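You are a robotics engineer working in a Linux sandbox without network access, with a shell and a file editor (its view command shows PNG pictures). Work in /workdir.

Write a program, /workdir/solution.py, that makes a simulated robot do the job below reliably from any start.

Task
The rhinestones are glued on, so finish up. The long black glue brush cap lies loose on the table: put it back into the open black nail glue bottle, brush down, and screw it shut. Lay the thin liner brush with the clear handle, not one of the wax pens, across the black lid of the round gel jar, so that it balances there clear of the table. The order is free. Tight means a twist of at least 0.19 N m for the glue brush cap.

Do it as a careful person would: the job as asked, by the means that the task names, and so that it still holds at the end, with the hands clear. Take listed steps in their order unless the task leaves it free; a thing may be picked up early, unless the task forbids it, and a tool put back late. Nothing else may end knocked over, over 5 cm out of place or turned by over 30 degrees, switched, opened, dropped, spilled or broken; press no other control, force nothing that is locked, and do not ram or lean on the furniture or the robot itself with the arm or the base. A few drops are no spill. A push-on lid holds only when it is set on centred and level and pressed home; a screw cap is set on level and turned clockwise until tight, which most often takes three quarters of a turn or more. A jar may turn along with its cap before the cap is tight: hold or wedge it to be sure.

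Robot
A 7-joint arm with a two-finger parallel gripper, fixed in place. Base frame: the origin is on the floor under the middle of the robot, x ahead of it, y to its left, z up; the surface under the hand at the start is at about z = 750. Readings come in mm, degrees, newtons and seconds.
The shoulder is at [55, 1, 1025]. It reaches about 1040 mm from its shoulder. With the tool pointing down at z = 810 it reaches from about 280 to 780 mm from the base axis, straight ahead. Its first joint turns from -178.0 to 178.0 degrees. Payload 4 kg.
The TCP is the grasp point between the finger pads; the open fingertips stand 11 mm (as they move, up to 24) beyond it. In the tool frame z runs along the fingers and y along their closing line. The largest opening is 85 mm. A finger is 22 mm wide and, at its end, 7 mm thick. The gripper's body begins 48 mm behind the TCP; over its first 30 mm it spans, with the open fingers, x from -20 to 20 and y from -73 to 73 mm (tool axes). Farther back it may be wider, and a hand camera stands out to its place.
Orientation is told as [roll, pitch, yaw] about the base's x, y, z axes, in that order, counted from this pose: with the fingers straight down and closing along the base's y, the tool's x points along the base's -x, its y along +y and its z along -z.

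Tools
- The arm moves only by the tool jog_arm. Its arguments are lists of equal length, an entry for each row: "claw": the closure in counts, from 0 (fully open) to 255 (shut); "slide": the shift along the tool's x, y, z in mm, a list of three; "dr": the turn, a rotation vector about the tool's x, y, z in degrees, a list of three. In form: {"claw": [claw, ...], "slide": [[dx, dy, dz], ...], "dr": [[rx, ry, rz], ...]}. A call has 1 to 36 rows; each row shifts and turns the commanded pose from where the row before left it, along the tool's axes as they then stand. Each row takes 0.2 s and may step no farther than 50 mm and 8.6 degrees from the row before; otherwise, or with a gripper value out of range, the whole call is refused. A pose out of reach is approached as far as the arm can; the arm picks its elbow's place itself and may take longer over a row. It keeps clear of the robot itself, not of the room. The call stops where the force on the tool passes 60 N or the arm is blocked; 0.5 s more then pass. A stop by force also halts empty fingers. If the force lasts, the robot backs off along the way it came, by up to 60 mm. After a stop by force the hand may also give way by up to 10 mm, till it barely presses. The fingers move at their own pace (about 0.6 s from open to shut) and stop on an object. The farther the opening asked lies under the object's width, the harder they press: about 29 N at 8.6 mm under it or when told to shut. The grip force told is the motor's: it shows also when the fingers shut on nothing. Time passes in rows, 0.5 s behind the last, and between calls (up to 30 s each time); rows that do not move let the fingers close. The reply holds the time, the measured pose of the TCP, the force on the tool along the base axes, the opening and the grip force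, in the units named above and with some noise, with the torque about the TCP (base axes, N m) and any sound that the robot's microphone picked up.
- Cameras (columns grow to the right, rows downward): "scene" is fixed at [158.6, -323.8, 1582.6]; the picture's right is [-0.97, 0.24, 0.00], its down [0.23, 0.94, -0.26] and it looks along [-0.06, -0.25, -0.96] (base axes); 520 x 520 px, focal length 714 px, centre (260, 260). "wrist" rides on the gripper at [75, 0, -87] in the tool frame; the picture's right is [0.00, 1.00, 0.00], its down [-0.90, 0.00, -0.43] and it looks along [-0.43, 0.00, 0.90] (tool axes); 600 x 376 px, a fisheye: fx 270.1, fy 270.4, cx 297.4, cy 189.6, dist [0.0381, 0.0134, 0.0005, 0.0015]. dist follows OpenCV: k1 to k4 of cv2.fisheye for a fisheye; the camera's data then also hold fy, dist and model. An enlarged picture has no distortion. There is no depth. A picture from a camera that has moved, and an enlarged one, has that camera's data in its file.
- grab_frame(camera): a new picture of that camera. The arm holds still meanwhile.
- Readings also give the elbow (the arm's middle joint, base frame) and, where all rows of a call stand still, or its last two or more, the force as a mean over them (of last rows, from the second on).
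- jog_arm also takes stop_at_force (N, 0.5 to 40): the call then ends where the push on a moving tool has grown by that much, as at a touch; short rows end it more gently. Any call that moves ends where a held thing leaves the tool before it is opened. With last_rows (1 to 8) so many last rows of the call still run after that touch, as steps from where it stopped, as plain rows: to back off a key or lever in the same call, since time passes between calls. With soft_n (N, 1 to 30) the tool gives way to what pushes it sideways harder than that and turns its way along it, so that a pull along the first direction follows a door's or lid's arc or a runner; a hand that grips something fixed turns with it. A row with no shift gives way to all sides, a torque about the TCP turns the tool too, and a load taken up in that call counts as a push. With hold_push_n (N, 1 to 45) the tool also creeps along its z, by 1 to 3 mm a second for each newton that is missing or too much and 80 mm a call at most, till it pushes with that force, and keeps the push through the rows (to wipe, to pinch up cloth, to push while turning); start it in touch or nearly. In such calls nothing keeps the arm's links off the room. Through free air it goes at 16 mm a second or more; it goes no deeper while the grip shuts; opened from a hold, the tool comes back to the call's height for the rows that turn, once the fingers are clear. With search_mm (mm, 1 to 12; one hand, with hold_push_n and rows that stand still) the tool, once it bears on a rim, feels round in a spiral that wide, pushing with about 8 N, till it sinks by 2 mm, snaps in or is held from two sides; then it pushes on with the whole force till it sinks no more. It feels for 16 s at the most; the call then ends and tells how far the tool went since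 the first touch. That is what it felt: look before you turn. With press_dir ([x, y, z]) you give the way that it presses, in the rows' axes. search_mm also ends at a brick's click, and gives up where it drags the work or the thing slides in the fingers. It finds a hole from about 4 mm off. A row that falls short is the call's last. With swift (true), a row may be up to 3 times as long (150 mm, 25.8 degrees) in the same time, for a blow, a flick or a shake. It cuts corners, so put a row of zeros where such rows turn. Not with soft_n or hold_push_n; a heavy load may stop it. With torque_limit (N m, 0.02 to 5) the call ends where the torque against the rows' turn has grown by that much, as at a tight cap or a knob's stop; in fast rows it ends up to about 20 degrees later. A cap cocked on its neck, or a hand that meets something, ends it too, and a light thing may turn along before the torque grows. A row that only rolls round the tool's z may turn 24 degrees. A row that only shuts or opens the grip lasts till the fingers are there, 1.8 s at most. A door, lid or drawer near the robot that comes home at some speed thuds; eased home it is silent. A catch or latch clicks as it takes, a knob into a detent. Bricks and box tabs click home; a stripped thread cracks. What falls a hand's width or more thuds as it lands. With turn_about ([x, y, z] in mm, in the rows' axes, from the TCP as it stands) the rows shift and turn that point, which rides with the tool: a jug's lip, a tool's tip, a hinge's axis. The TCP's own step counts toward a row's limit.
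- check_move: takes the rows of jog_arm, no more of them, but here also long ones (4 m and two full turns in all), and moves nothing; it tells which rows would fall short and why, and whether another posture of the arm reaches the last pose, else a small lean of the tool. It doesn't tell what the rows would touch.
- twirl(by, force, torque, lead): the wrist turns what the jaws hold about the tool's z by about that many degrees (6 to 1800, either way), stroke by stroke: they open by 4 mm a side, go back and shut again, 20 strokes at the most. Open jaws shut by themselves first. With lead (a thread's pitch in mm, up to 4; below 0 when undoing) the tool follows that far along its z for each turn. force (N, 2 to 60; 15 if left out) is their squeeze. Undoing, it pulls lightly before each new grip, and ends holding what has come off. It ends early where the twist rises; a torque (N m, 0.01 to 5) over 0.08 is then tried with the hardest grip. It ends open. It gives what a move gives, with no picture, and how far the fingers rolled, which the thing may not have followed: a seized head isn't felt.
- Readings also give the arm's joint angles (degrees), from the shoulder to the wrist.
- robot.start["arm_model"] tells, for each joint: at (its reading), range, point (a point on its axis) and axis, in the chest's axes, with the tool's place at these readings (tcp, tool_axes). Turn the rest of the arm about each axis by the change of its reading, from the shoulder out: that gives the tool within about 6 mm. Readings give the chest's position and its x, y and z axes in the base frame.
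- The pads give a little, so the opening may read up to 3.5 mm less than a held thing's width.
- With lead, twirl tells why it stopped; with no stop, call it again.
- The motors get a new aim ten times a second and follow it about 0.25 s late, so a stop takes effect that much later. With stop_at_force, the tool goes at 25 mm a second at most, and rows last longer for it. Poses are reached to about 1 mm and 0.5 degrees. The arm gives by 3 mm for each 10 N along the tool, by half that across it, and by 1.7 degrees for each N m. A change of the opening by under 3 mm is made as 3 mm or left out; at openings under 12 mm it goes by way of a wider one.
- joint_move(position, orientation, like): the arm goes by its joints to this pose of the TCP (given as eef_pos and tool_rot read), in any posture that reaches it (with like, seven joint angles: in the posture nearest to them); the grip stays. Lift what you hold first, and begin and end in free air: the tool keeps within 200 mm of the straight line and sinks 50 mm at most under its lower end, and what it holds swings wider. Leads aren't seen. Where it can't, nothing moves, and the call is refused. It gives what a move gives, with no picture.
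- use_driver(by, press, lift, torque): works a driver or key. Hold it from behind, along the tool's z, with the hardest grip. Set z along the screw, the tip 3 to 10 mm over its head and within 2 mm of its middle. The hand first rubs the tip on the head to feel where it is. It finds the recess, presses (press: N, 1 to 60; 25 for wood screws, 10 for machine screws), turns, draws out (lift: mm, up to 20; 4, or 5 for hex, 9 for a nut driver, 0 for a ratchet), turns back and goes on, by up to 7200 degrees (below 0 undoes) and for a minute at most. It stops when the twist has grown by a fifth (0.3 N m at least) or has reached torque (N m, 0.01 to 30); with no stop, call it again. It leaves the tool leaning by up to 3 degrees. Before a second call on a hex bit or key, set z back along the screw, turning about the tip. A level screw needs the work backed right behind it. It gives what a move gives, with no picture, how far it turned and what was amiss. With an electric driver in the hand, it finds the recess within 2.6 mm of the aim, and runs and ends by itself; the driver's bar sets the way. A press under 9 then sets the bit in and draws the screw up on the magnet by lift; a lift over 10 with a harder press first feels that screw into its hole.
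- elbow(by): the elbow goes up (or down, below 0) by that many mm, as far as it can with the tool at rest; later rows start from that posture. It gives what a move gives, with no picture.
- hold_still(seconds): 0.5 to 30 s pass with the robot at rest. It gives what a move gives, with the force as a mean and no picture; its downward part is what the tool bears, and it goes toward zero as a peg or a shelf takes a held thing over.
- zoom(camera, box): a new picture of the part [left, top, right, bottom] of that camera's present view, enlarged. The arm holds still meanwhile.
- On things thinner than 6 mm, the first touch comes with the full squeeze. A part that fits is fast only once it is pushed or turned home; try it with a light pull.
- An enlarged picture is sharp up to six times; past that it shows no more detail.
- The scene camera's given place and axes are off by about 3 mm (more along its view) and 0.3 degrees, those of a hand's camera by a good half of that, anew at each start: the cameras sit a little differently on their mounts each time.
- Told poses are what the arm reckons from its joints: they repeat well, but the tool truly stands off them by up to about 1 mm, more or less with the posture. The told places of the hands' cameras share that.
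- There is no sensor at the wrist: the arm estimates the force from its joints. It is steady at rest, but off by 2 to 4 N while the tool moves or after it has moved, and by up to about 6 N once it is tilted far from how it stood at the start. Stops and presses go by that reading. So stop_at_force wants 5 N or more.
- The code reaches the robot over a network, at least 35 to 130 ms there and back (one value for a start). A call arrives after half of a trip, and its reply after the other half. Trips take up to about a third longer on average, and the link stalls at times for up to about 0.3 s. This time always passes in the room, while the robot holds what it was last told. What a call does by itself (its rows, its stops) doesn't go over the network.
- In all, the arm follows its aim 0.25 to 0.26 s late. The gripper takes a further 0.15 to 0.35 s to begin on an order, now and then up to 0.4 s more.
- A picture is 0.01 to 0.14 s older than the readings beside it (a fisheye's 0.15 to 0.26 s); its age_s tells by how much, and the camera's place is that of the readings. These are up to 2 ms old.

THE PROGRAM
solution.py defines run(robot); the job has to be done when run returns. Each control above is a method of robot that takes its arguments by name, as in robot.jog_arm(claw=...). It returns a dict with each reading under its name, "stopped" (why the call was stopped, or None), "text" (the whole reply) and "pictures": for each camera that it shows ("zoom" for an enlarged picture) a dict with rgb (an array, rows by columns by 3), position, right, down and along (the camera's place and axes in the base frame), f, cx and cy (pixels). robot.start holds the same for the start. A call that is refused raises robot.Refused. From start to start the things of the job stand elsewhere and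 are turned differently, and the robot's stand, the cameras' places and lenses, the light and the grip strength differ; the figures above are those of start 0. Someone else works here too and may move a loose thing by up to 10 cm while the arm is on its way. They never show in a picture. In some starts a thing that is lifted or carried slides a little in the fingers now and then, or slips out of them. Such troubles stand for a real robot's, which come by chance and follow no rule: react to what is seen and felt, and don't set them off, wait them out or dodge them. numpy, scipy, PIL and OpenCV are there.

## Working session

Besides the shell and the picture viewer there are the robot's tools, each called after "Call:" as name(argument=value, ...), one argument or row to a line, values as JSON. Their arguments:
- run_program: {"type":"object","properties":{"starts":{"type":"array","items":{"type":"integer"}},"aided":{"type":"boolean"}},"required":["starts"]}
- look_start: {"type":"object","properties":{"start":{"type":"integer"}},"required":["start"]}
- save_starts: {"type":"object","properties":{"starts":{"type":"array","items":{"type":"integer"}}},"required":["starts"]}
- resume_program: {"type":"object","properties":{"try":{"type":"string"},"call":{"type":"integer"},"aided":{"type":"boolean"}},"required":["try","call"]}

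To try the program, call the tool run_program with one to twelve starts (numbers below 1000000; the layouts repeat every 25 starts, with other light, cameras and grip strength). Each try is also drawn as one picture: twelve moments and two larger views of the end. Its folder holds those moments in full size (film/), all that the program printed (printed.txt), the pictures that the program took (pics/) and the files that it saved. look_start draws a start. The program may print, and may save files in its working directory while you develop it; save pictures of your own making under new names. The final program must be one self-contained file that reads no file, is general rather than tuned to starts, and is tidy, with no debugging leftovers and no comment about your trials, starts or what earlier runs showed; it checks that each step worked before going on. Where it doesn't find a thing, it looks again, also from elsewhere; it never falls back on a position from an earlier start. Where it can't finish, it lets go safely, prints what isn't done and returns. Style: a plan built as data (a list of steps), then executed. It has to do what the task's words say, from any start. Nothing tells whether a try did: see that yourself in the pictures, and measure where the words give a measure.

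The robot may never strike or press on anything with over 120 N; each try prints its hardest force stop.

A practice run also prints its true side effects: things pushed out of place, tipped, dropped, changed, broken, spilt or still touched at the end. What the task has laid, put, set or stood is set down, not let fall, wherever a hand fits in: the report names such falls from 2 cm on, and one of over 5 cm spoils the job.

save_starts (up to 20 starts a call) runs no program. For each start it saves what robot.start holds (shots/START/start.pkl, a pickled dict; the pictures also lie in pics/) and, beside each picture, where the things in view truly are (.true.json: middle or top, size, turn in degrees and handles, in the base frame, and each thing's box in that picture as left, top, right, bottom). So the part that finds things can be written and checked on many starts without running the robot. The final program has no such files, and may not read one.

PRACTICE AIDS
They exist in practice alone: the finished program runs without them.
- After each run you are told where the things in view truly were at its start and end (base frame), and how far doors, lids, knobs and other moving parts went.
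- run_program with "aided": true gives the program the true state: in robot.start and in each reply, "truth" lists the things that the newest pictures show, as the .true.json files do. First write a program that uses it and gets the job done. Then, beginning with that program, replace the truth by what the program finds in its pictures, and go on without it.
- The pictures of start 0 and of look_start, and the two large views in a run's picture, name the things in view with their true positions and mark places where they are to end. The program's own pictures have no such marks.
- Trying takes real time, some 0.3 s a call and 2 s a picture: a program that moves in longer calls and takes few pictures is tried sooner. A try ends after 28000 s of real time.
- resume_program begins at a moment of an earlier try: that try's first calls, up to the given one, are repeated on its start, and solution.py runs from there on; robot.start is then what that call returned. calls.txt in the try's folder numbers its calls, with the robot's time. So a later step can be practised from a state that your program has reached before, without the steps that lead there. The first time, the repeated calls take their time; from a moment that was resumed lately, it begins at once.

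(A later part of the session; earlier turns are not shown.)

Call:
run_program(
  starts=[0,3,8],
  aided=true,
)

```text
start 0: the program ran to its end; ended at 296 s after 178 calls; force stops 0; side effects: none; picture: runs/027_start0/film.png
truly, at the start (base frame, mm): nail glue bottle middle [237.0, -559.0, 778.0], turned -118.0 degrees; liner brush middle [131.0, -574.0, 755.0], turned -67.0 degrees; gel jar lid middle [116.0, -646.0, 789.0], turned 0.0 degrees; direction slider middle [-140.0, -503.0, 825.0], slid to 0.0 (shut 0.0, open 14.0); drill power switch middle [-132.0, -543.0, 822.0], turned to -13.0 degrees (shut -13.0, open 13.0); primer brush cap middle [75.0, -533.0, 787.0], turned 8.0 degrees; speed dial middle [-191.0, -542.0, 826.0], turned to 0.0 degrees (shut 0.0, open 270.0); nail drill control box middle [-170.0, -525.0, 785.0], turned 0.0 degrees; primer bottle middle [75.0, -533.0, 774.0], turned 8.0 degrees; blue wax pen middle [56.0, -533.0, 756.0], turned 97.0 degrees; cotton swab middle [71.0, -486.0, 752.0], turned 102.0 degrees; builder gel jar middle [116.0, -646.0, 770.0], turned 0.0 degrees; coiled cord middle [161.0, -405.0, 678.0]; glue brush cap middle [280.0, -567.0, 759.0], turned 0.0 degrees; gel curing lamp middle [-180.0, -825.0, 800.0], turned 0.0 degrees
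truly, at the end (base frame, mm): nail glue bottle middle [236.0, -562.0, 778.0], turned -64.0 degrees; liner brush middle [120.0, -646.0, 800.0], turned -7.0 degrees; gel jar lid middle [116.0, -646.0, 789.0], turned 0.0 degrees; primer brush cap middle [75.0, -533.0, 787.0], turned 8.0 degrees; builder gel jar middle [116.0, -646.0, 770.0], turned 0.0 degrees; primer bottle middle [75.0, -533.0, 774.0], turned 8.0 degrees; glue brush cap middle [236.0, -562.0, 803.0], turned 55.0 degrees; blue wax pen middle [56.0, -533.0, 756.0], turned 97.0 degrees; cotton swab middle [71.0, -486.0, 752.0], turned 102.0 degrees; quilted arm rest middle [216.0, -792.0, 772.0]; drill power switch middle [-132.0, -543.0, 822.0], turned to -13.0 degrees (shut -13.0, open 13.0); direction slider middle [-140.0, -503.0, 825.0], slid to 0.0 (shut 0.0, open 14.0); speed dial middle [-191.0, -542.0, 826.0], turned to 0.0 degrees (shut 0.0, open 270.0); nail drill control box middle [-170.0, -525.0, 785.0], turned 0.0 degrees; gel curing lamp middle [-180.0, -825.0, 800.0], turned 0.0 degrees; pearl wax pen middle [349.0, -480.0, 755.0], turned -67.0 degrees
truly, parts that move: direction slider slides from 0 (shut) to 14 (open) mm: 0 at the start, 0 to 0 on the way, 0 at the end; drill power switch turns from -13 (shut) to 13 (open) degrees: -13 at the start, -13 to -13 on the way, -13 at the end; speed dial turns from 0 (shut) to 270 (open) degrees: 0 at the start, 0 to 0 on the way, 0 at the end; dust collector switch turns from -13 (shut) to 13 (open) degrees: -13 at the start, -13 to -13 on the way, -13 at the end; sanding band turns from 0 (shut) to 360 (open) degrees: -0 at the start, -0 to -0 on the way, -0 at the end
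 bottle 237.07 -559.38 [-4.49 1.21 2.96] 
 22 -- find the cap 
 25   recognise cap <[280.02 -584.93 759.00] 89.0 s0.76>  C[280, -567, 759]t90 B[237, -559]y-118t0
 25 -- make room 
 25 -- take the cap 
 25 cap grip 13 15.00 2.75 
 31   recognise cap <[281.02 -586.53 759.00] 90.0 s0.66>  C[280, -567, 759]t90 B[237, -559]y-118t0
 33 touch 749.35 [1.00 -1.60 0.00] 
 35 grip 18.40 
 37 -- aim the cap 
 46 hover [-44.00 44.00 3.00 126.00 -59.00 -68.00 7.00] 
 47 held 0.69 [-2.06 -0.31 1.76] [-2.49 -0.51 0.11] 17.90  C[237, -558, 893]t0 B[237, -559]y-118t0 rel110
 49 held 0.67 [-0.40 -0.38 0.43] [-0.48 0.05 0.07] 17.90  C[237, -558, 861]t1 B[237, -559]y-118t0 rel110
 49 bottle in view 0.64 [0.58 -0.63] 
 50 -- set the cap on 
 51 peck [0.00 0.00] -1.41 [-0.07 -0.63] 
 52 bottle in view 0.67 [-0.27 -0.58]  C[237, -558, 810]t1 B[236, -559]y-118t1 rel110
 55 -- screw the cap down 
 67 top [236.45 -558.94 857.36] 0.31  C[236, -559, 810]t0 B[236, -559]y-118t0 rel110
 79 top [237.02 -560.00 855.45] 0.50  C[237, -559, 808]t0 B[237, -559]y-121t0 rel234
 91 top [236.10 -560.29 852.81] 0.42  C[236, -559, 806]t0 B[236, -559]y-126t0 rel358
101 top [234.99 -560.29 850.70] 0.46  C[235, -560, 803]t0 B[235, -560]y-145t0 rel137
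113 top [234.22 -560.89 850.61] 0.55  C[234, -560, 803]t0 B[234, -560]y-21t0 rel133
113 -- tighten the cap 
124 pressed -1.20 44.60 [-0.02 -1.01 23.09] 
127    ! [] stopped in row 3: the torque grew by the amount asked; the commanded pose is now the measured one
127 tight True 2.80 1.50 [0.18 -1.41 24.19] 
133 top [235.97 -562.21 850.67] 0.10  C[236, -562, 803]t0 B[236, -562]y-64t0 rel119
133 -- survey again 
145 -- find the jar  C[236, -562, 803]t0 B[236, -562]y-64t0 rel119
148   recognise jar <[116.02 -645.63 795.00] 0.0 s0.76>  C[236, -562, 803]t0 B[236, -562]y-64t0 rel119
148 -- find the liner 
151   recognise liner <[130.02 -572.73 754.50] -67.0 s0.89>  C[236, -562, 803]t0 B[236, -562]y-64t0 rel119
151 -- take the liner 
151 liner grip -5 0.00 -0.96 
156   recognise liner <[131.02 -573.73 754.50] -67.0 s0.89>  C[236, -562, 803]t0 B[236, -562]y-64t0 rel119
158 touch 749.74 [1.00 -1.00 0.00] 
160 grip 9.20 
162 -- lay the liner 
162 laying 0.67 
167   recognise jar <[115.42 -645.23 795.00] 0.0 s0.51>  C[236, -562, 803]t0 B[236, -562]y-64t0 rel119
169 set down [-0.20 0.05 0.00] 
174 -- check the liner 
178 check <[120.42 -645.83 799.50] -7.0 s0.50> <[115.42 -645.23 799.50] -7.0 s1.00>  C[236, -562, 803]t0 B[236, -562]y-64t0 rel119
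Done.
cpu 17 calls 178

start 3: the program ran to its end; ended at 310 s after 183 calls; force stops 0; side effects: none; picture: runs/027_start3/film.png
truly, at the start (base frame, mm): nail glue bottle middle [198.0, -598.0, 778.0], turned 167.0 degrees; liner brush middle [81.0, -524.0, 755.0], turned -67.0 degrees; gel jar lid middle [66.0, -596.0, 789.0], turned 0.0 degrees; primer brush cap middle [25.0, -483.0, 787.0], turned 8.0 degrees; primer bottle middle [25.0, -483.0, 774.0], turned 8.0 degrees; blue wax pen middle [6.0, -483.0, 756.0], turned 97.0 degrees; cotton swab middle [21.0, -436.0, 752.0], turned 102.0 degrees; builder gel jar middle [66.0, -596.0, 770.0], turned 0.0 degrees; drill power switch middle [-182.0, -493.0, 822.0], turned to -13.0 degrees (shut -13.0, open 13.0); direction slider middle [-190.0, -453.0, 825.0], slid to 0.0 (shut 0.0, open 14.0); glue brush cap middle [230.0, -517.0, 759.0], turned 0.0 degrees; speed dial middle [-241.0, -492.0, 826.0], turned to 0.0 degrees (shut 0.0, open 270.0); pearl wax pen middle [299.0, -430.0, 755.0], turned -67.0 degrees; nail drill control box middle [-220.0, -475.0, 785.0], turned 0.0 degrees; coiled cord middle [111.0, -355.0, 678.0]; quilted arm rest middle [166.0, -742.0, 772.0]
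truly, at the end (base frame, mm): nail glue bottle middle [198.0, -602.0, 778.0], turned -137.0 degrees; liner brush middle [70.0, -597.0, 800.0], turned -7.0 degrees; gel jar lid middle [66.0, -596.0, 789.0], turned 0.0 degrees; primer brush cap middle [25.0, -483.0, 787.0], turned 8.0 degrees; builder gel jar middle [66.0, -596.0, 770.0], turned 0.0 degrees; glue brush cap middle [198.0, -602.0, 803.0], turned 58.0 degrees; primer bottle middle [25.0, -483.0, 774.0], turned 8.0 degrees; blue wax pen middle [6.0, -483.0, 756.0], turned 97.0 degrees; cotton swab middle [21.0, -436.0, 752.0], turned 102.0 degrees; quilted arm rest middle [166.0, -742.0, 772.0]; drill power switch middle [-182.0, -493.0, 822.0], turned to -13.0 degrees (shut -13.0, open 13.0); direction slider middle [-190.0, -453.0, 825.0], slid to 0.0 (shut 0.0, open 14.0); speed dial middle [-241.0, -492.0, 826.0], turned to 0.0 degrees (shut 0.0, open 270.0); nail drill control box middle [-220.0, -475.0, 785.0], turned 0.0 degrees; gel curing lamp middle [-230.0, -775.0, 800.0], turned 0.0 degrees; pearl wax pen middle [299.0, -430.0, 755.0], turned -67.0 degrees
truly, parts that move: drill power switch turns from -13 (shut) to 13 (open) degrees: -13 at the start, -13 to -13 on the way, -13 at the end; direction slider slides from 0 (shut) to 14 (open) mm: 0 at the start, 0 to 0 on the way, 0 at the end; speed dial turns from 0 (shut) to 270 (open) degrees: 0 at the start, 0 to 0 on the way, 0 at the end; ninety second button slides from 0 (shut) to 2 (open) mm: -0 at the start, -0 to -0 on the way, -0 at the end; sixty second button slides from 0 (shut) to 2 (open) mm: -0 at the start, -0 to -0 on the way, -0 at the end; sanding band turns from 0 (shut) to 360 (open) degrees: -0 at the start, -0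 to -0 on the way, -0 at the end
0, -517, 759]t90 B[198, -598]y167t0
 25 -- make room 
 25 -- take the cap 
 25 cap grip 13 10.00 6.93 
 31   recognise cap <[229.75 -535.71 759.00] 90.0 s0.67>  C[230, -517, 759]t90 B[198, -598]y167t0
 33 touch 749.20 [0.60 -1.60 0.00] 
 35 grip 18.40 
 37 -- aim the cap 
 46 hover [-55.00 49.00 3.00 129.00 -40.00 -77.00 -0.00] 
 47 held 0.81 [-2.93 0.06 2.91] [-3.27 -0.26 0.85] 18.00  C[198, -598, 893]t0 B[198, -598]y167t0 rel187
 50 held 0.83 [0.17 0.03 -0.62] [0.20 0.04 -0.40] 18.00  C[198, -596, 862]t1 B[198, -598]y167t0 rel188
 50 bottle in view 0.36 [0.20 0.51] 
 51 -- set the cap on 
 52 peck [0.00 0.00] 1.41 [0.18 -0.62] 
 53 bottle in view 0.59 [0.07 0.06]  C[198, -598, 814]t1 B[198, -598]y167t0 rel188
 53 miss [0.35 1.38] 
 56 peck [0 -1] -1.75 [0.14 -1.01] 
 57 bottle in view 0.58 [0.07 -0.74]  C[198, -598, 811]t1 B[198, -599]y167t1 rel188
 60 -- screw the cap down 
 72 top [197.59 -598.76 857.90] 0.25  C[198, -599, 810]t0 B[198, -599]y167t0 rel188
 83 top [197.59 -599.15 855.67] 0.11  C[198, -599, 808]t0 B[198, -599]y163t0 rel312
 94 top [198.26 -598.45 853.72] 0.06  C[198, -599, 806]t0 B[198, -599]y158t0 rel77
107 top [198.39 -599.46 850.99] 0.06  C[199, -600, 803]t0 B[199, -600]y142t0 rel213
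118 top [198.38 -600.98 851.22] 0.19  C[198, -601, 803]t0 B[198, -601]y-97t0 rel212
118 -- tighten the cap 
130 pressed -0.30 45.10 [0.62 -0.22 22.28] 
133    ! [] stopped in row 3: the torque grew by the amount asked; the commanded pose is now the measured one
133 tight True 3.40 3.80 [0.82 -0.82 23.48] 
139 top [197.78 -601.83 851.37] 0.27  C[198, -602, 803]t0 B[198, -602]y-137t0 rel195
139 -- survey again 
151 -- find the jar  C[198, -602, 803]t0 B[198, -602]y-137t0 rel195
154   recognise jar <[65.15 -594.61 795.00] 0.0 s0.83>  C[198, -602, 803]t0 B[198, -602]y-137t0 rel195
154 -- find the liner 
157   recognise liner <[80.45 -522.91 754.50] -67.0 s0.91>  C[198, -602, 803]t0 B[198, -602]y-137t0 rel195
157 -- take the liner 
157 liner grip -5 0.00 -0.93 
162   recognise liner <[80.45 -522.91 754.50] -67.0 s0.90>  C[198, -602, 803]t0 B[198, -602]y-137t0 rel195
164 touch 749.76 [0.00 0.00 0.00] 
166 grip 8.80 
168 -- lay the liner 
168 laying 0.67 
172   recognise jar <[64.55 -595.01 795.00] 0.0 s0.55>  C[198, -602, 803]t0 B[198, -602]y-137t0 rel195
174 set down [0.13 -0.30 0.00] 
179 -- check the liner 
183 check <[69.95 -596.01 799.50] -7.0 s0.46> <[64.55 -595.01 799.50] -7.3 s1.00>  C[198, -602, 803]t0 B[198, -602]y-137t0 rel195
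Done.
cpu 18 calls 183

start 8: the program ran to its end; ended at 472 s after 294 calls; force stops 0; side effects: none; picture: runs/027_start8/film.png
truly, at the start (base frame, mm): nail glue bottle middle [345.0, -650.0, 778.0], turned -93.0 degrees; liner brush middle [131.0, -574.0, 755.0], turned -67.0 degrees; gel jar lid middle [116.0, -646.0, 789.0], turned 0.0 degrees; pearl wax pen middle [349.0, -480.0, 755.0], turned -67.0 degrees; primer brush cap middle [75.0, -533.0, 787.0], turned 8.0 degrees; glue brush cap middle [280.0, -567.0, 759.0], turned 0.0 degrees; cotton swab middle [71.0, -486.0, 752.0], turned 102.0 degrees; primer bottle middle [75.0, -533.0, 774.0], turned 8.0 degrees; coiled cord middle [161.0, -405.0, 678.0]; blue wax pen middle [56.0, -533.0, 756.0], turned 97.0 degrees; nail drill handpiece middle [547.0, -465.0, 766.0], turned 0.0 degrees; builder gel jar middle [116.0, -646.0, 770.0], turned 0.0 degrees; handpiece cradle middle [550.0, -465.0, 761.0], turned 0.0 degrees
truly, at the end (base frame, mm): nail glue bottle middle [350.0, -641.0, 778.0], turned -117.0 degrees; liner brush middle [121.0, -646.0, 800.0], turned -7.0 degrees; gel jar lid middle [116.0, -646.0, 789.0], turned 0.0 degrees; primer brush cap middle [75.0, -533.0, 787.0], turned 8.0 degrees; builder gel jar middle [116.0, -646.0, 770.0], turned 0.0 degrees; primer bottle middle [75.0, -533.0, 774.0], turned 8.0 degrees; blue wax pen middle [56.0, -533.0, 756.0], turned 97.0 degrees; cotton swab middle [71.0, -486.0, 752.0], turned 102.0 degrees; quilted arm rest middle [216.0, -792.0, 772.0]; drill power switch middle [-132.0, -543.0, 822.0], turned to -13.0 degrees (shut -13.0, open 13.0); direction slider middle [-140.0, -503.0, 825.0], slid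 to 0.0 (shut 0.0, open 14.0); glue brush cap middle [350.0, -641.0, 803.0], turned 26.0 degrees; nail drill control box middle [-170.0, -525.0, 785.0], turned 0.0 degrees; gel curing lamp middle [-180.0, -825.0, 800.0], turned 0.0 degrees; pearl wax pen middle [349.0, -480.0, 755.0], turned -67.0 degrees; coiled cord middle [161.0, -405.0, 678.0]
truly, parts that move: drill power switch turns from -13 (shut) to 13 (open) degrees: -13 at the start, -13 to -13 on the way, -13 at the end; direction slider slides from 0 (shut) to 14 (open) mm: 0 at the start, 0 to 0 on the way, 0 at the end; speed dial turns from 0 (shut) to 270 (open) degrees: 0 at the start, 0 to 0 on the way, 0 at the end; dust collector switch turns from -13 (shut) to 13 (open) degrees: -13 at the start, -13 to -13 on the way, -13 at the end; sanding band turns from 0 (shut) to 360 (open) degrees: -0 at the start, -0 to -0 on the way, -0 at the end; ninety second button slides from 0 (shut) to 2 (open) mm: -0 at the start, -0 to -0 on the way, -0 at the end
 in view 0.51 [1.44 -1.10]  C[349, -629, 811]t2 B[349, -630]y-93t2 rel119
 89 -- screw the cap down 
102 top [349.02 -630.56 858.29] 0.13  C[350, -631, 810]t0 B[350, -631]y-93t0 rel119
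115 top [348.97 -631.89 855.72] 0.12  C[349, -632, 808]t0 B[349, -632]y-100t0 rel245
127 top [349.23 -633.05 853.55] 0.01  C[350, -633, 806]t0 B[350, -633]y-108t0 rel13
140 top [347.69 -633.72 851.05] 0.13  C[348, -634, 803]t0 B[348, -634]y-120t0 rel145
153 top [347.89 -635.46 851.22] 0.05  C[349, -635, 803]t0 B[349, -635]y2t0 rel143
153 -- tighten the cap 
166    ! [] stopped in row 2: the arm was blocked; the commanded pose is now the measured one
tighten the cap: the push grew too hard
170 -- screw the cap down 
176 top [349.77 -635.68 851.17] 0.19  C[350, -636, 803]t0 B[350, -636]y2t0 rel144
189 top [349.59 -636.88 850.82] 0.28  C[350, -637, 803]t0 B[350, -637]y123t0 rel143
189 -- tighten the cap 
200    ! [] stopped in row 3: the arm was blocked; the commanded pose is now the measured one
tighten the cap: the push grew too hard
204 -- screw the cap down 
210 top [350.12 -637.00 851.66] 0.05  C[350, -637, 803]t0 B[350, -637]y123t0 rel142
224 top [349.11 -640.63 850.92] 0.11  C[350, -640, 803]t0 B[350, -640]y-117t0 rel143
224 -- tighten the cap 
237    ! [] stopped in row 2: the arm was blocked; the commanded pose is now the measured one
tighten the cap: the push grew too hard
241 -- screw the cap down 
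screw the cap down: out of reach
243 -- screw the cap down 
screw the cap down: out of reach
245 -- screw the cap down 
screw the cap down: out of reach
247 -- survey again 
259 -- find the jar  C[350, -641, 803]t0 B[350, -641]y-117t0 rel143
262   recognise jar <[115.00 -645.49 795.00] 0.0 s0.83>  C[350, -641, 803]t0 B[350, -641]y-117t0 rel143
262 -- find the liner 
265   recognise liner <[129.60 -572.49 754.50] -67.0 s0.90>  C[350, -641, 803]t0 B[350, -641]y-117t0 rel143
265 -- take the liner 
265 liner grip -5 0.00 -0.96 
270   recognise liner <[130.00 -572.89 754.50] -67.0 s0.91>  C[350, -641, 803]t0 B[350, -641]y-117t0 rel143
273 touch 749.85 [0.40 -0.40 0.00] 
275 grip 9.40 
277 -- lay the liner 
277 laying 0.67 
283   recognise jar <[114.60 -645.09 795.00] 0.0 s0.58>  C[350, -641, 803]t0 B[350, -641]y-117t0 rel143
285 set down [-0.05 -0.08 0.10] 
290 -- check the liner 
294 check <[119.80 -645.69 799.50] -7.0 s0.47> <[114.60 -645.09 799.50] -6.7 s1.00>  C[350, -641, 803]t0 B[350, -641]y-117t0 rel143
Not done: the cap screwed tight on the glue bottle
cpu 18 calls 294
```

```bash
cd /workdir/dev && wc -l src/*.py && cat src/a_head.py src/b_vision.py
```

```text
   98 src/a_head.py
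  194 src/b_vision.py
   62 src/c_fit.py
   82 src/d_room.py
  213 src/e_arm.py
  112 src/f_find.py
   97 src/g_handle.py
  296 src/h_cap.py
   53 src/i_liner.py
   77 src/j_plan.py
 1284 total
"""Screw the brush cap onto the nail glue bottle and lay the liner brush across the gel jar.

The job is the list PLAN near the end of this file. Lengths are in mm, angles in degrees.
"""
from collections import Counter, namedtuple
from functools import partial

import cv2
import numpy as np
from scipy import ndimage
from scipy.spatial.transform import Rotation

TABLE = 750.0
UP = np.array([0.0, 0.0, 1.0])

# The things of the job as turned shapes: (distance along the axis, radius).
BOTTLE = [(0, 12.15), (2, 12.95), (6, 12.8), (10, 11.5), (15, 10.05), (22, 9.45), (31, 10.3),
          (37, 11.1), (40, 11.3), (43, 8.9), (45.5, 6.3), (57, 6.2)]
HANDLE = [(0, 7.0), (1.5, 7.6), (10, 7.3), (25, 7.1), (45, 7.25), (51, 7.7), (54.3, 8.9),
          (55.5, 8.7)]
BRUSH = [(55.5, 1.1), (76, 1.1), (84, 1.4), (91, 2.4), (95, 2.2)]
STICKER = [(0, 6.25), (0.01, 6.25)]
LINER = [(-77, 4.3), (31, 4.1), (32, 3.5), (70, 0.8)]
WAX_PEN = [(-61, 1), (-48, 5.2), (54, 5.6), (72, 1)]
JAR = [(0, 29), (30, 29), (32, 25.5), (45, 25.5)]
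CAP_LENGTH = 95.0
CAP_RADIUS = 9.0
LINER_RADIUS = 4.5
LID_RING = 17.9         # radius of the ring printed on the jar's lid
LID = TABLE + 45        # heights: the jar's lid,
MOUTH = TABLE + 57      # the bottle's mouth,
LOOSE = TABLE + 108     # the cap's top when it is set on,
HOME = TABLE + 101      # and when it is screwed home
CAPPED = BOTTLE[:-1] + [(HOME - TABLE - s, r) for s, r in HANDLE[::-1]]

Sighting = namedtuple("Sighting", "at heading score")


class Setback(Exception):
    """A step did not work out."""


# ---------------------------------------------------------------- geometry

def unit(v):
    return np.asarray(v, float) / np.linalg.norm(v)


def level(angle):
    """The level unit vector with this bearing."""
    return np.array([np.cos(np.radians(angle)), np.sin(np.radians(angle)), 0.0])


def bearing(v):
    return np.degrees(np.arctan2(v[1], v[0]))


def wrap(angle):
    return (np.asarray(angle) + 180) % 360 - 180


def turn(vector):
    return Rotation.from_rotvec(np.asarray(vector, float), degrees=True).as_matrix()


def turn_between(a, b):
    """The rotation vector, in the axes of orientation a, that leads to orientation b."""
    return Rotation.from_matrix(a.T @ b).as_rotvec(degrees=True)


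def at_height(point, z):
    return np.array([point[0], point[1], z], float)


def tool_frame(along, side):
    """The tool's axes with the fingers along one direction and the camera toward another."""
    z = unit(along)
    y = unit(np.cross(z, side))
    return np.column_stack([np.cross(y, z), y, z])


def upright(angle):
    """Fingers straight down, with the camera toward this bearing."""
    return tool_frame(-UP, level(angle))


def circle(axis, count):
    """Unit vectors all around an axis."""
    side = unit(np.cross(axis, [0.36, 0.48, 0.8]))
    t = np.linspace(0, 2 * np.pi, count, endpoint=False)[:, None]
    return np.cos(t) * side + np.sin(t) * np.cross(axis, side)


def apart(a, b):
    """Level distance."""
    return np.hypot(a[0] - b[0], a[1] - b[1])


# ---------------------------------------------------------------- pictures

def project(cam, points):
    d = np.asarray(points, float) - cam["position"]
    x, y, z = d @ cam["right"], d @ cam["down"], d @ cam["along"]
    if cam.get("model") == "fisheye":
        r = np.hypot(x, y) + 1e-9
        t = np.arctan2(r, z)
        scale = t * np.polyval([*cam["dist"][::-1], 1], t * t) / r
    else:
        scale = 1 / np.maximum(z, 1e-3)
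    return np.stack([cam["cx"] + cam["f"] * scale * x,
                     cam["cy"] + cam.get("fy", cam["f"]) * scale * y], -1)


def rays(cam, pixels):
    """Directions through pixels of an undistorted picture, of unit length along its view."""
    xy = (np.asarray(pixels, float) - [cam["cx"], cam["cy"]]) / cam["f"]
    return cam["along"] + xy[..., :1] * cam["right"] + xy[..., 1:] * cam["down"]


def inside(cam, pixels):
    height, width = cam["rgb"].shape[:2]
    return ((pixels >= 0) & (pixels <= [width - 1, height - 1])).all(-1)


def sample(image, pixels):
    return cv2.remap(image, pixels.astype(np.float32), None, cv2.INTER_LINEAR,
                     borderMode=cv2.BORDER_REPLICATE)


def channels(rgb):
    """Brightness, redness and yellowness as logarithms: exposure and cast only shift them."""
    r, g, b = np.moveaxis(np.log(rgb.astype(np.float32) + 8), -1, 0)
    return (r + g + b) / 3, r - g, g - b


def disc(radius):
    size = 2 * max(1, round(radius)) + 1
    return cv2.getStructuringElement(cv2.MORPH_ELLIPSE, (size, size))


def silhouette(cam, size, base, axis, profile):
    """The mask of a turned shape in a picture of this size."""
    around = circle(axis, 64)
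    rings = [project(cam, base + s * axis + r * around) for s, r in profile]
    mask = np.zeros(size[:2], np.uint8)
    for pair in zip(rings, rings[1:]):
        hull = cv2.convexHull(np.round(np.clip(np.vstack(pair), -1e4, 1e4) * 16).astype(np.int32))
        cv2.fillConvexPoly(mask, hull, 1, shift=4)
    return mask


class Flat:
    """A picture laid onto a level plane, as if it were taken straight from above."""

    def __init__(self, cam, centre, half, step):
        self.centre, self.step, self.middle = centre, step, int(half / step)
        eye = cam["position"]
        self.cam = dict(position=eye, right=level(0), down=level(-90), along=-UP,
                        f=(eye[2] - centre[2]) / step,
                        cx=self.middle + (eye[0] - centre[0]) / step,
                        cy=self.middle - (eye[1] - centre[1]) / step)
        rows, columns = np.indices((2 * self.middle + 1,) * 2)
        self.points = centre + step * np.stack(
            [columns - self.middle, self.middle - rows, 0 * rows], -1)
        pixels = project(cam, self.points)
        self.seen = inside(cam, pixels)
        blur = 0.4 * step * cam["f"] / np.linalg.norm(centre - eye)
        rgb = cv2.GaussianBlur(cam["rgb"].astype(np.float32), (0, 0), blur)
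        self.light, self.red, self.yellow = channels(sample(rgb, pixels))
        self.black = cv2.morphologyEx(np.clip((self.around(self.light) - self.light - 0.3) / 0.6, 0, 1),
                                      cv2.MORPH_CLOSE, disc(1.5 / step))

    def around(self, channel):
        """The channel with all that is small taken out."""
        every = max(1, round(5 / self.step))
        coarse = ndimage.median_filter(channel[::every, ::every], 17, mode="mirror")
        return cv2.resize(coarse, channel.shape)

    def stencil(self, base, axis, profile):
        """The mask of a shape at the centre, four times finer and then reduced."""
        reach = min(self.middle, int(90 / self.step))
        fine = dict(self.cam, f=4 * self.cam["f"],
                    cx=4 * (self.cam["cx"] - self.middle + reach) + 1.5,
                    cy=4 * (self.cam["cy"] - self.middle + reach) + 1.5)
        size = 2 * reach + 1
        mask = silhouette(fine, (4 * size,) * 2, base, axis, profile)
        return cv2.resize(mask.astype(np.float32), (size, size), interpolation=cv2.INTER_AREA)

    def match(self, channel, stencil, rim, faint):
        """Normalised correlation with a stencil and a rim around it; faint contrast counts less."""
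        window = cv2.dilate((stencil > 0.2).astype(np.uint8), disc(rim / self.step))
        left, top, width, height = cv2.boundingRect(window)
        middle = len(window) // 2
        part = np.s_[min(top, middle):max(top + height, middle + 1),
                     min(left, middle):max(left + width, middle + 1)]
        anchor = (middle - part[1].start, middle - part[0].start)
        window = window[part].astype(np.float32) / window.sum()
        model = stencil[part] - (stencil[part] * window).sum()
        model /= np.sqrt((model ** 2 * window).sum())
        channel = channel - channel.mean()
        product, mean, square = (cv2.filter2D(image, -1, kernel, anchor=anchor) for image, kernel in
                                 ((channel, model * window), (channel, window), (channel ** 2, window)))
        return product / np.sqrt(np.maximum(square - mean ** 2, 0) + faint ** 2)


def like_bottle(flat, _):
    return flat.match(flat.black, flat.stencil(at_height(flat.centre, TABLE), UP, BOTTLE), 4, 0.1)


def like_capped(flat, _):
    return flat.match(flat.black, flat.stencil(at_height(flat.centre, TABLE), UP, CAPPED), 4, 0.1)


def like_cap(flat, heading):
    top = flat.centre - 30 * heading
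    handle = flat.match(flat.black, flat.stencil(top, heading, HANDLE), 4, 0.1)
    brush = flat.match(flat.light - 2 * flat.yellow, flat.stencil(top, heading, BRUSH), 2.5, 0.1)
    return np.sqrt(np.maximum(handle, 0) * np.maximum(brush, 0))


def like_sticker(flat, _):
    return flat.match(-flat.red, flat.stencil(flat.centre, UP, STICKER), 1.5, 0.05)


def like_liner(flat, heading):
    return flat.match(-flat.yellow, flat.stencil(flat.centre, heading, LINER), 4, 0.02)


def like_wax_pen(flat, heading):
    return flat.match(-flat.yellow, flat.stencil(flat.centre, heading, WAX_PEN), 4, 0.02)


def like_jar(flat, _):
    def patch(radius):
        return flat.stencil(flat.centre, UP, [(0, radius), (0.01, radius)])

    lid = flat.match(-flat.yellow, flat.stencil(at_height(flat.centre, TABLE), UP, JAR), 6, 0.02)
    width = max(0.4, flat.step / 2)
    ring = flat.match(flat.light, patch(LID_RING + width) - patch(LID_RING - width), 1.5, 0.03)
    return np.sqrt(np.maximum(lid, 0) * np.maximum(ring, 0))


# For each thing: its matcher, the height of its centre, its reach from there,
# the step in which its heading is searched, and the match that makes sure of it.
Kind = namedtuple("Kind", "match height size heading_step sure")
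KINDS = {"bottle": Kind(like_bottle, TABLE + 30, 45, 360, 0.78),
         "capped bottle": Kind(like_capped, TABLE + 55, 70, 360, 0.7),
         "cap": Kind(like_cap, TABLE + CAP_RADIUS, 72, 6, 0.58),
         "sticker": Kind(like_sticker, HOME, 10, 360, 0.6),
         "liner": Kind(like_liner, TABLE + LINER_RADIUS, 85, 4, 0.78),
         "wax pen": Kind(like_wax_pen, TABLE + LINER_RADIUS, 85, 4, 0.78),
         "jar": Kind(like_jar, LID, 45, 360, 0.42)}


def sightings(cam, name, near, span, step, headings=None, count=1):
    """The best matches for a thing within span of a point and level with it, best first."""
    kind = KINDS[name]
    flat = Flat(cam, near, span + kind.size, step)
    best = np.full(flat.seen.shape, -1.0)
    angles = np.zeros(flat.seen.shape)
    for angle in np.arange(0, 360, kind.heading_step) if headings is None else headings:
        score = kind.match(flat, level(angle))
        angles[score > best] = angle
        best = np.maximum(best, score)
    best[~flat.seen | (np.abs(flat.points - flat.centre).max(-1) > span)] = -1
    found = []
    for _ in range(count):
        peak = np.unravel_index(best.argmax(), best.shape)
        found.append(Sighting(flat.points[peak], level(angles[peak]), best[peak]))
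        best[np.linalg.norm(flat.points - flat.points[peak], axis=-1) < 0.6 * kind.size] = -1
    return found


def sharpen(cam, name, near, span):
    """The best match within span of a point, to a fraction of a millimetre."""
    kind = KINDS[name]
    rough = sightings(cam, name, near, span, 1.0)[0]
    swing = kind.heading_step % 360
    headings = bearing(rough.heading) + np.arange(-swing, swing + 1)
    return sightings(cam, name, rough.at, 4, min(0.4, kind.size / 100), headings)[0]


def recognise(cam, name, near, span, ease=0.0):
    """The thing as a close picture shows it, or None; ease allows for fingers in the view."""
    seen = sharpen(cam, name, near, span)
    if name == "liner" and not ease:
        headings = bearing(seen.heading) + np.array([0, 180])
        if sightings(cam, "wax pen", seen.at, 20, 0.6, headings)[0].score > seen.score - 0.04:
            return None
    return seen if seen.score >= KINDS[name].sure - ease else None
```

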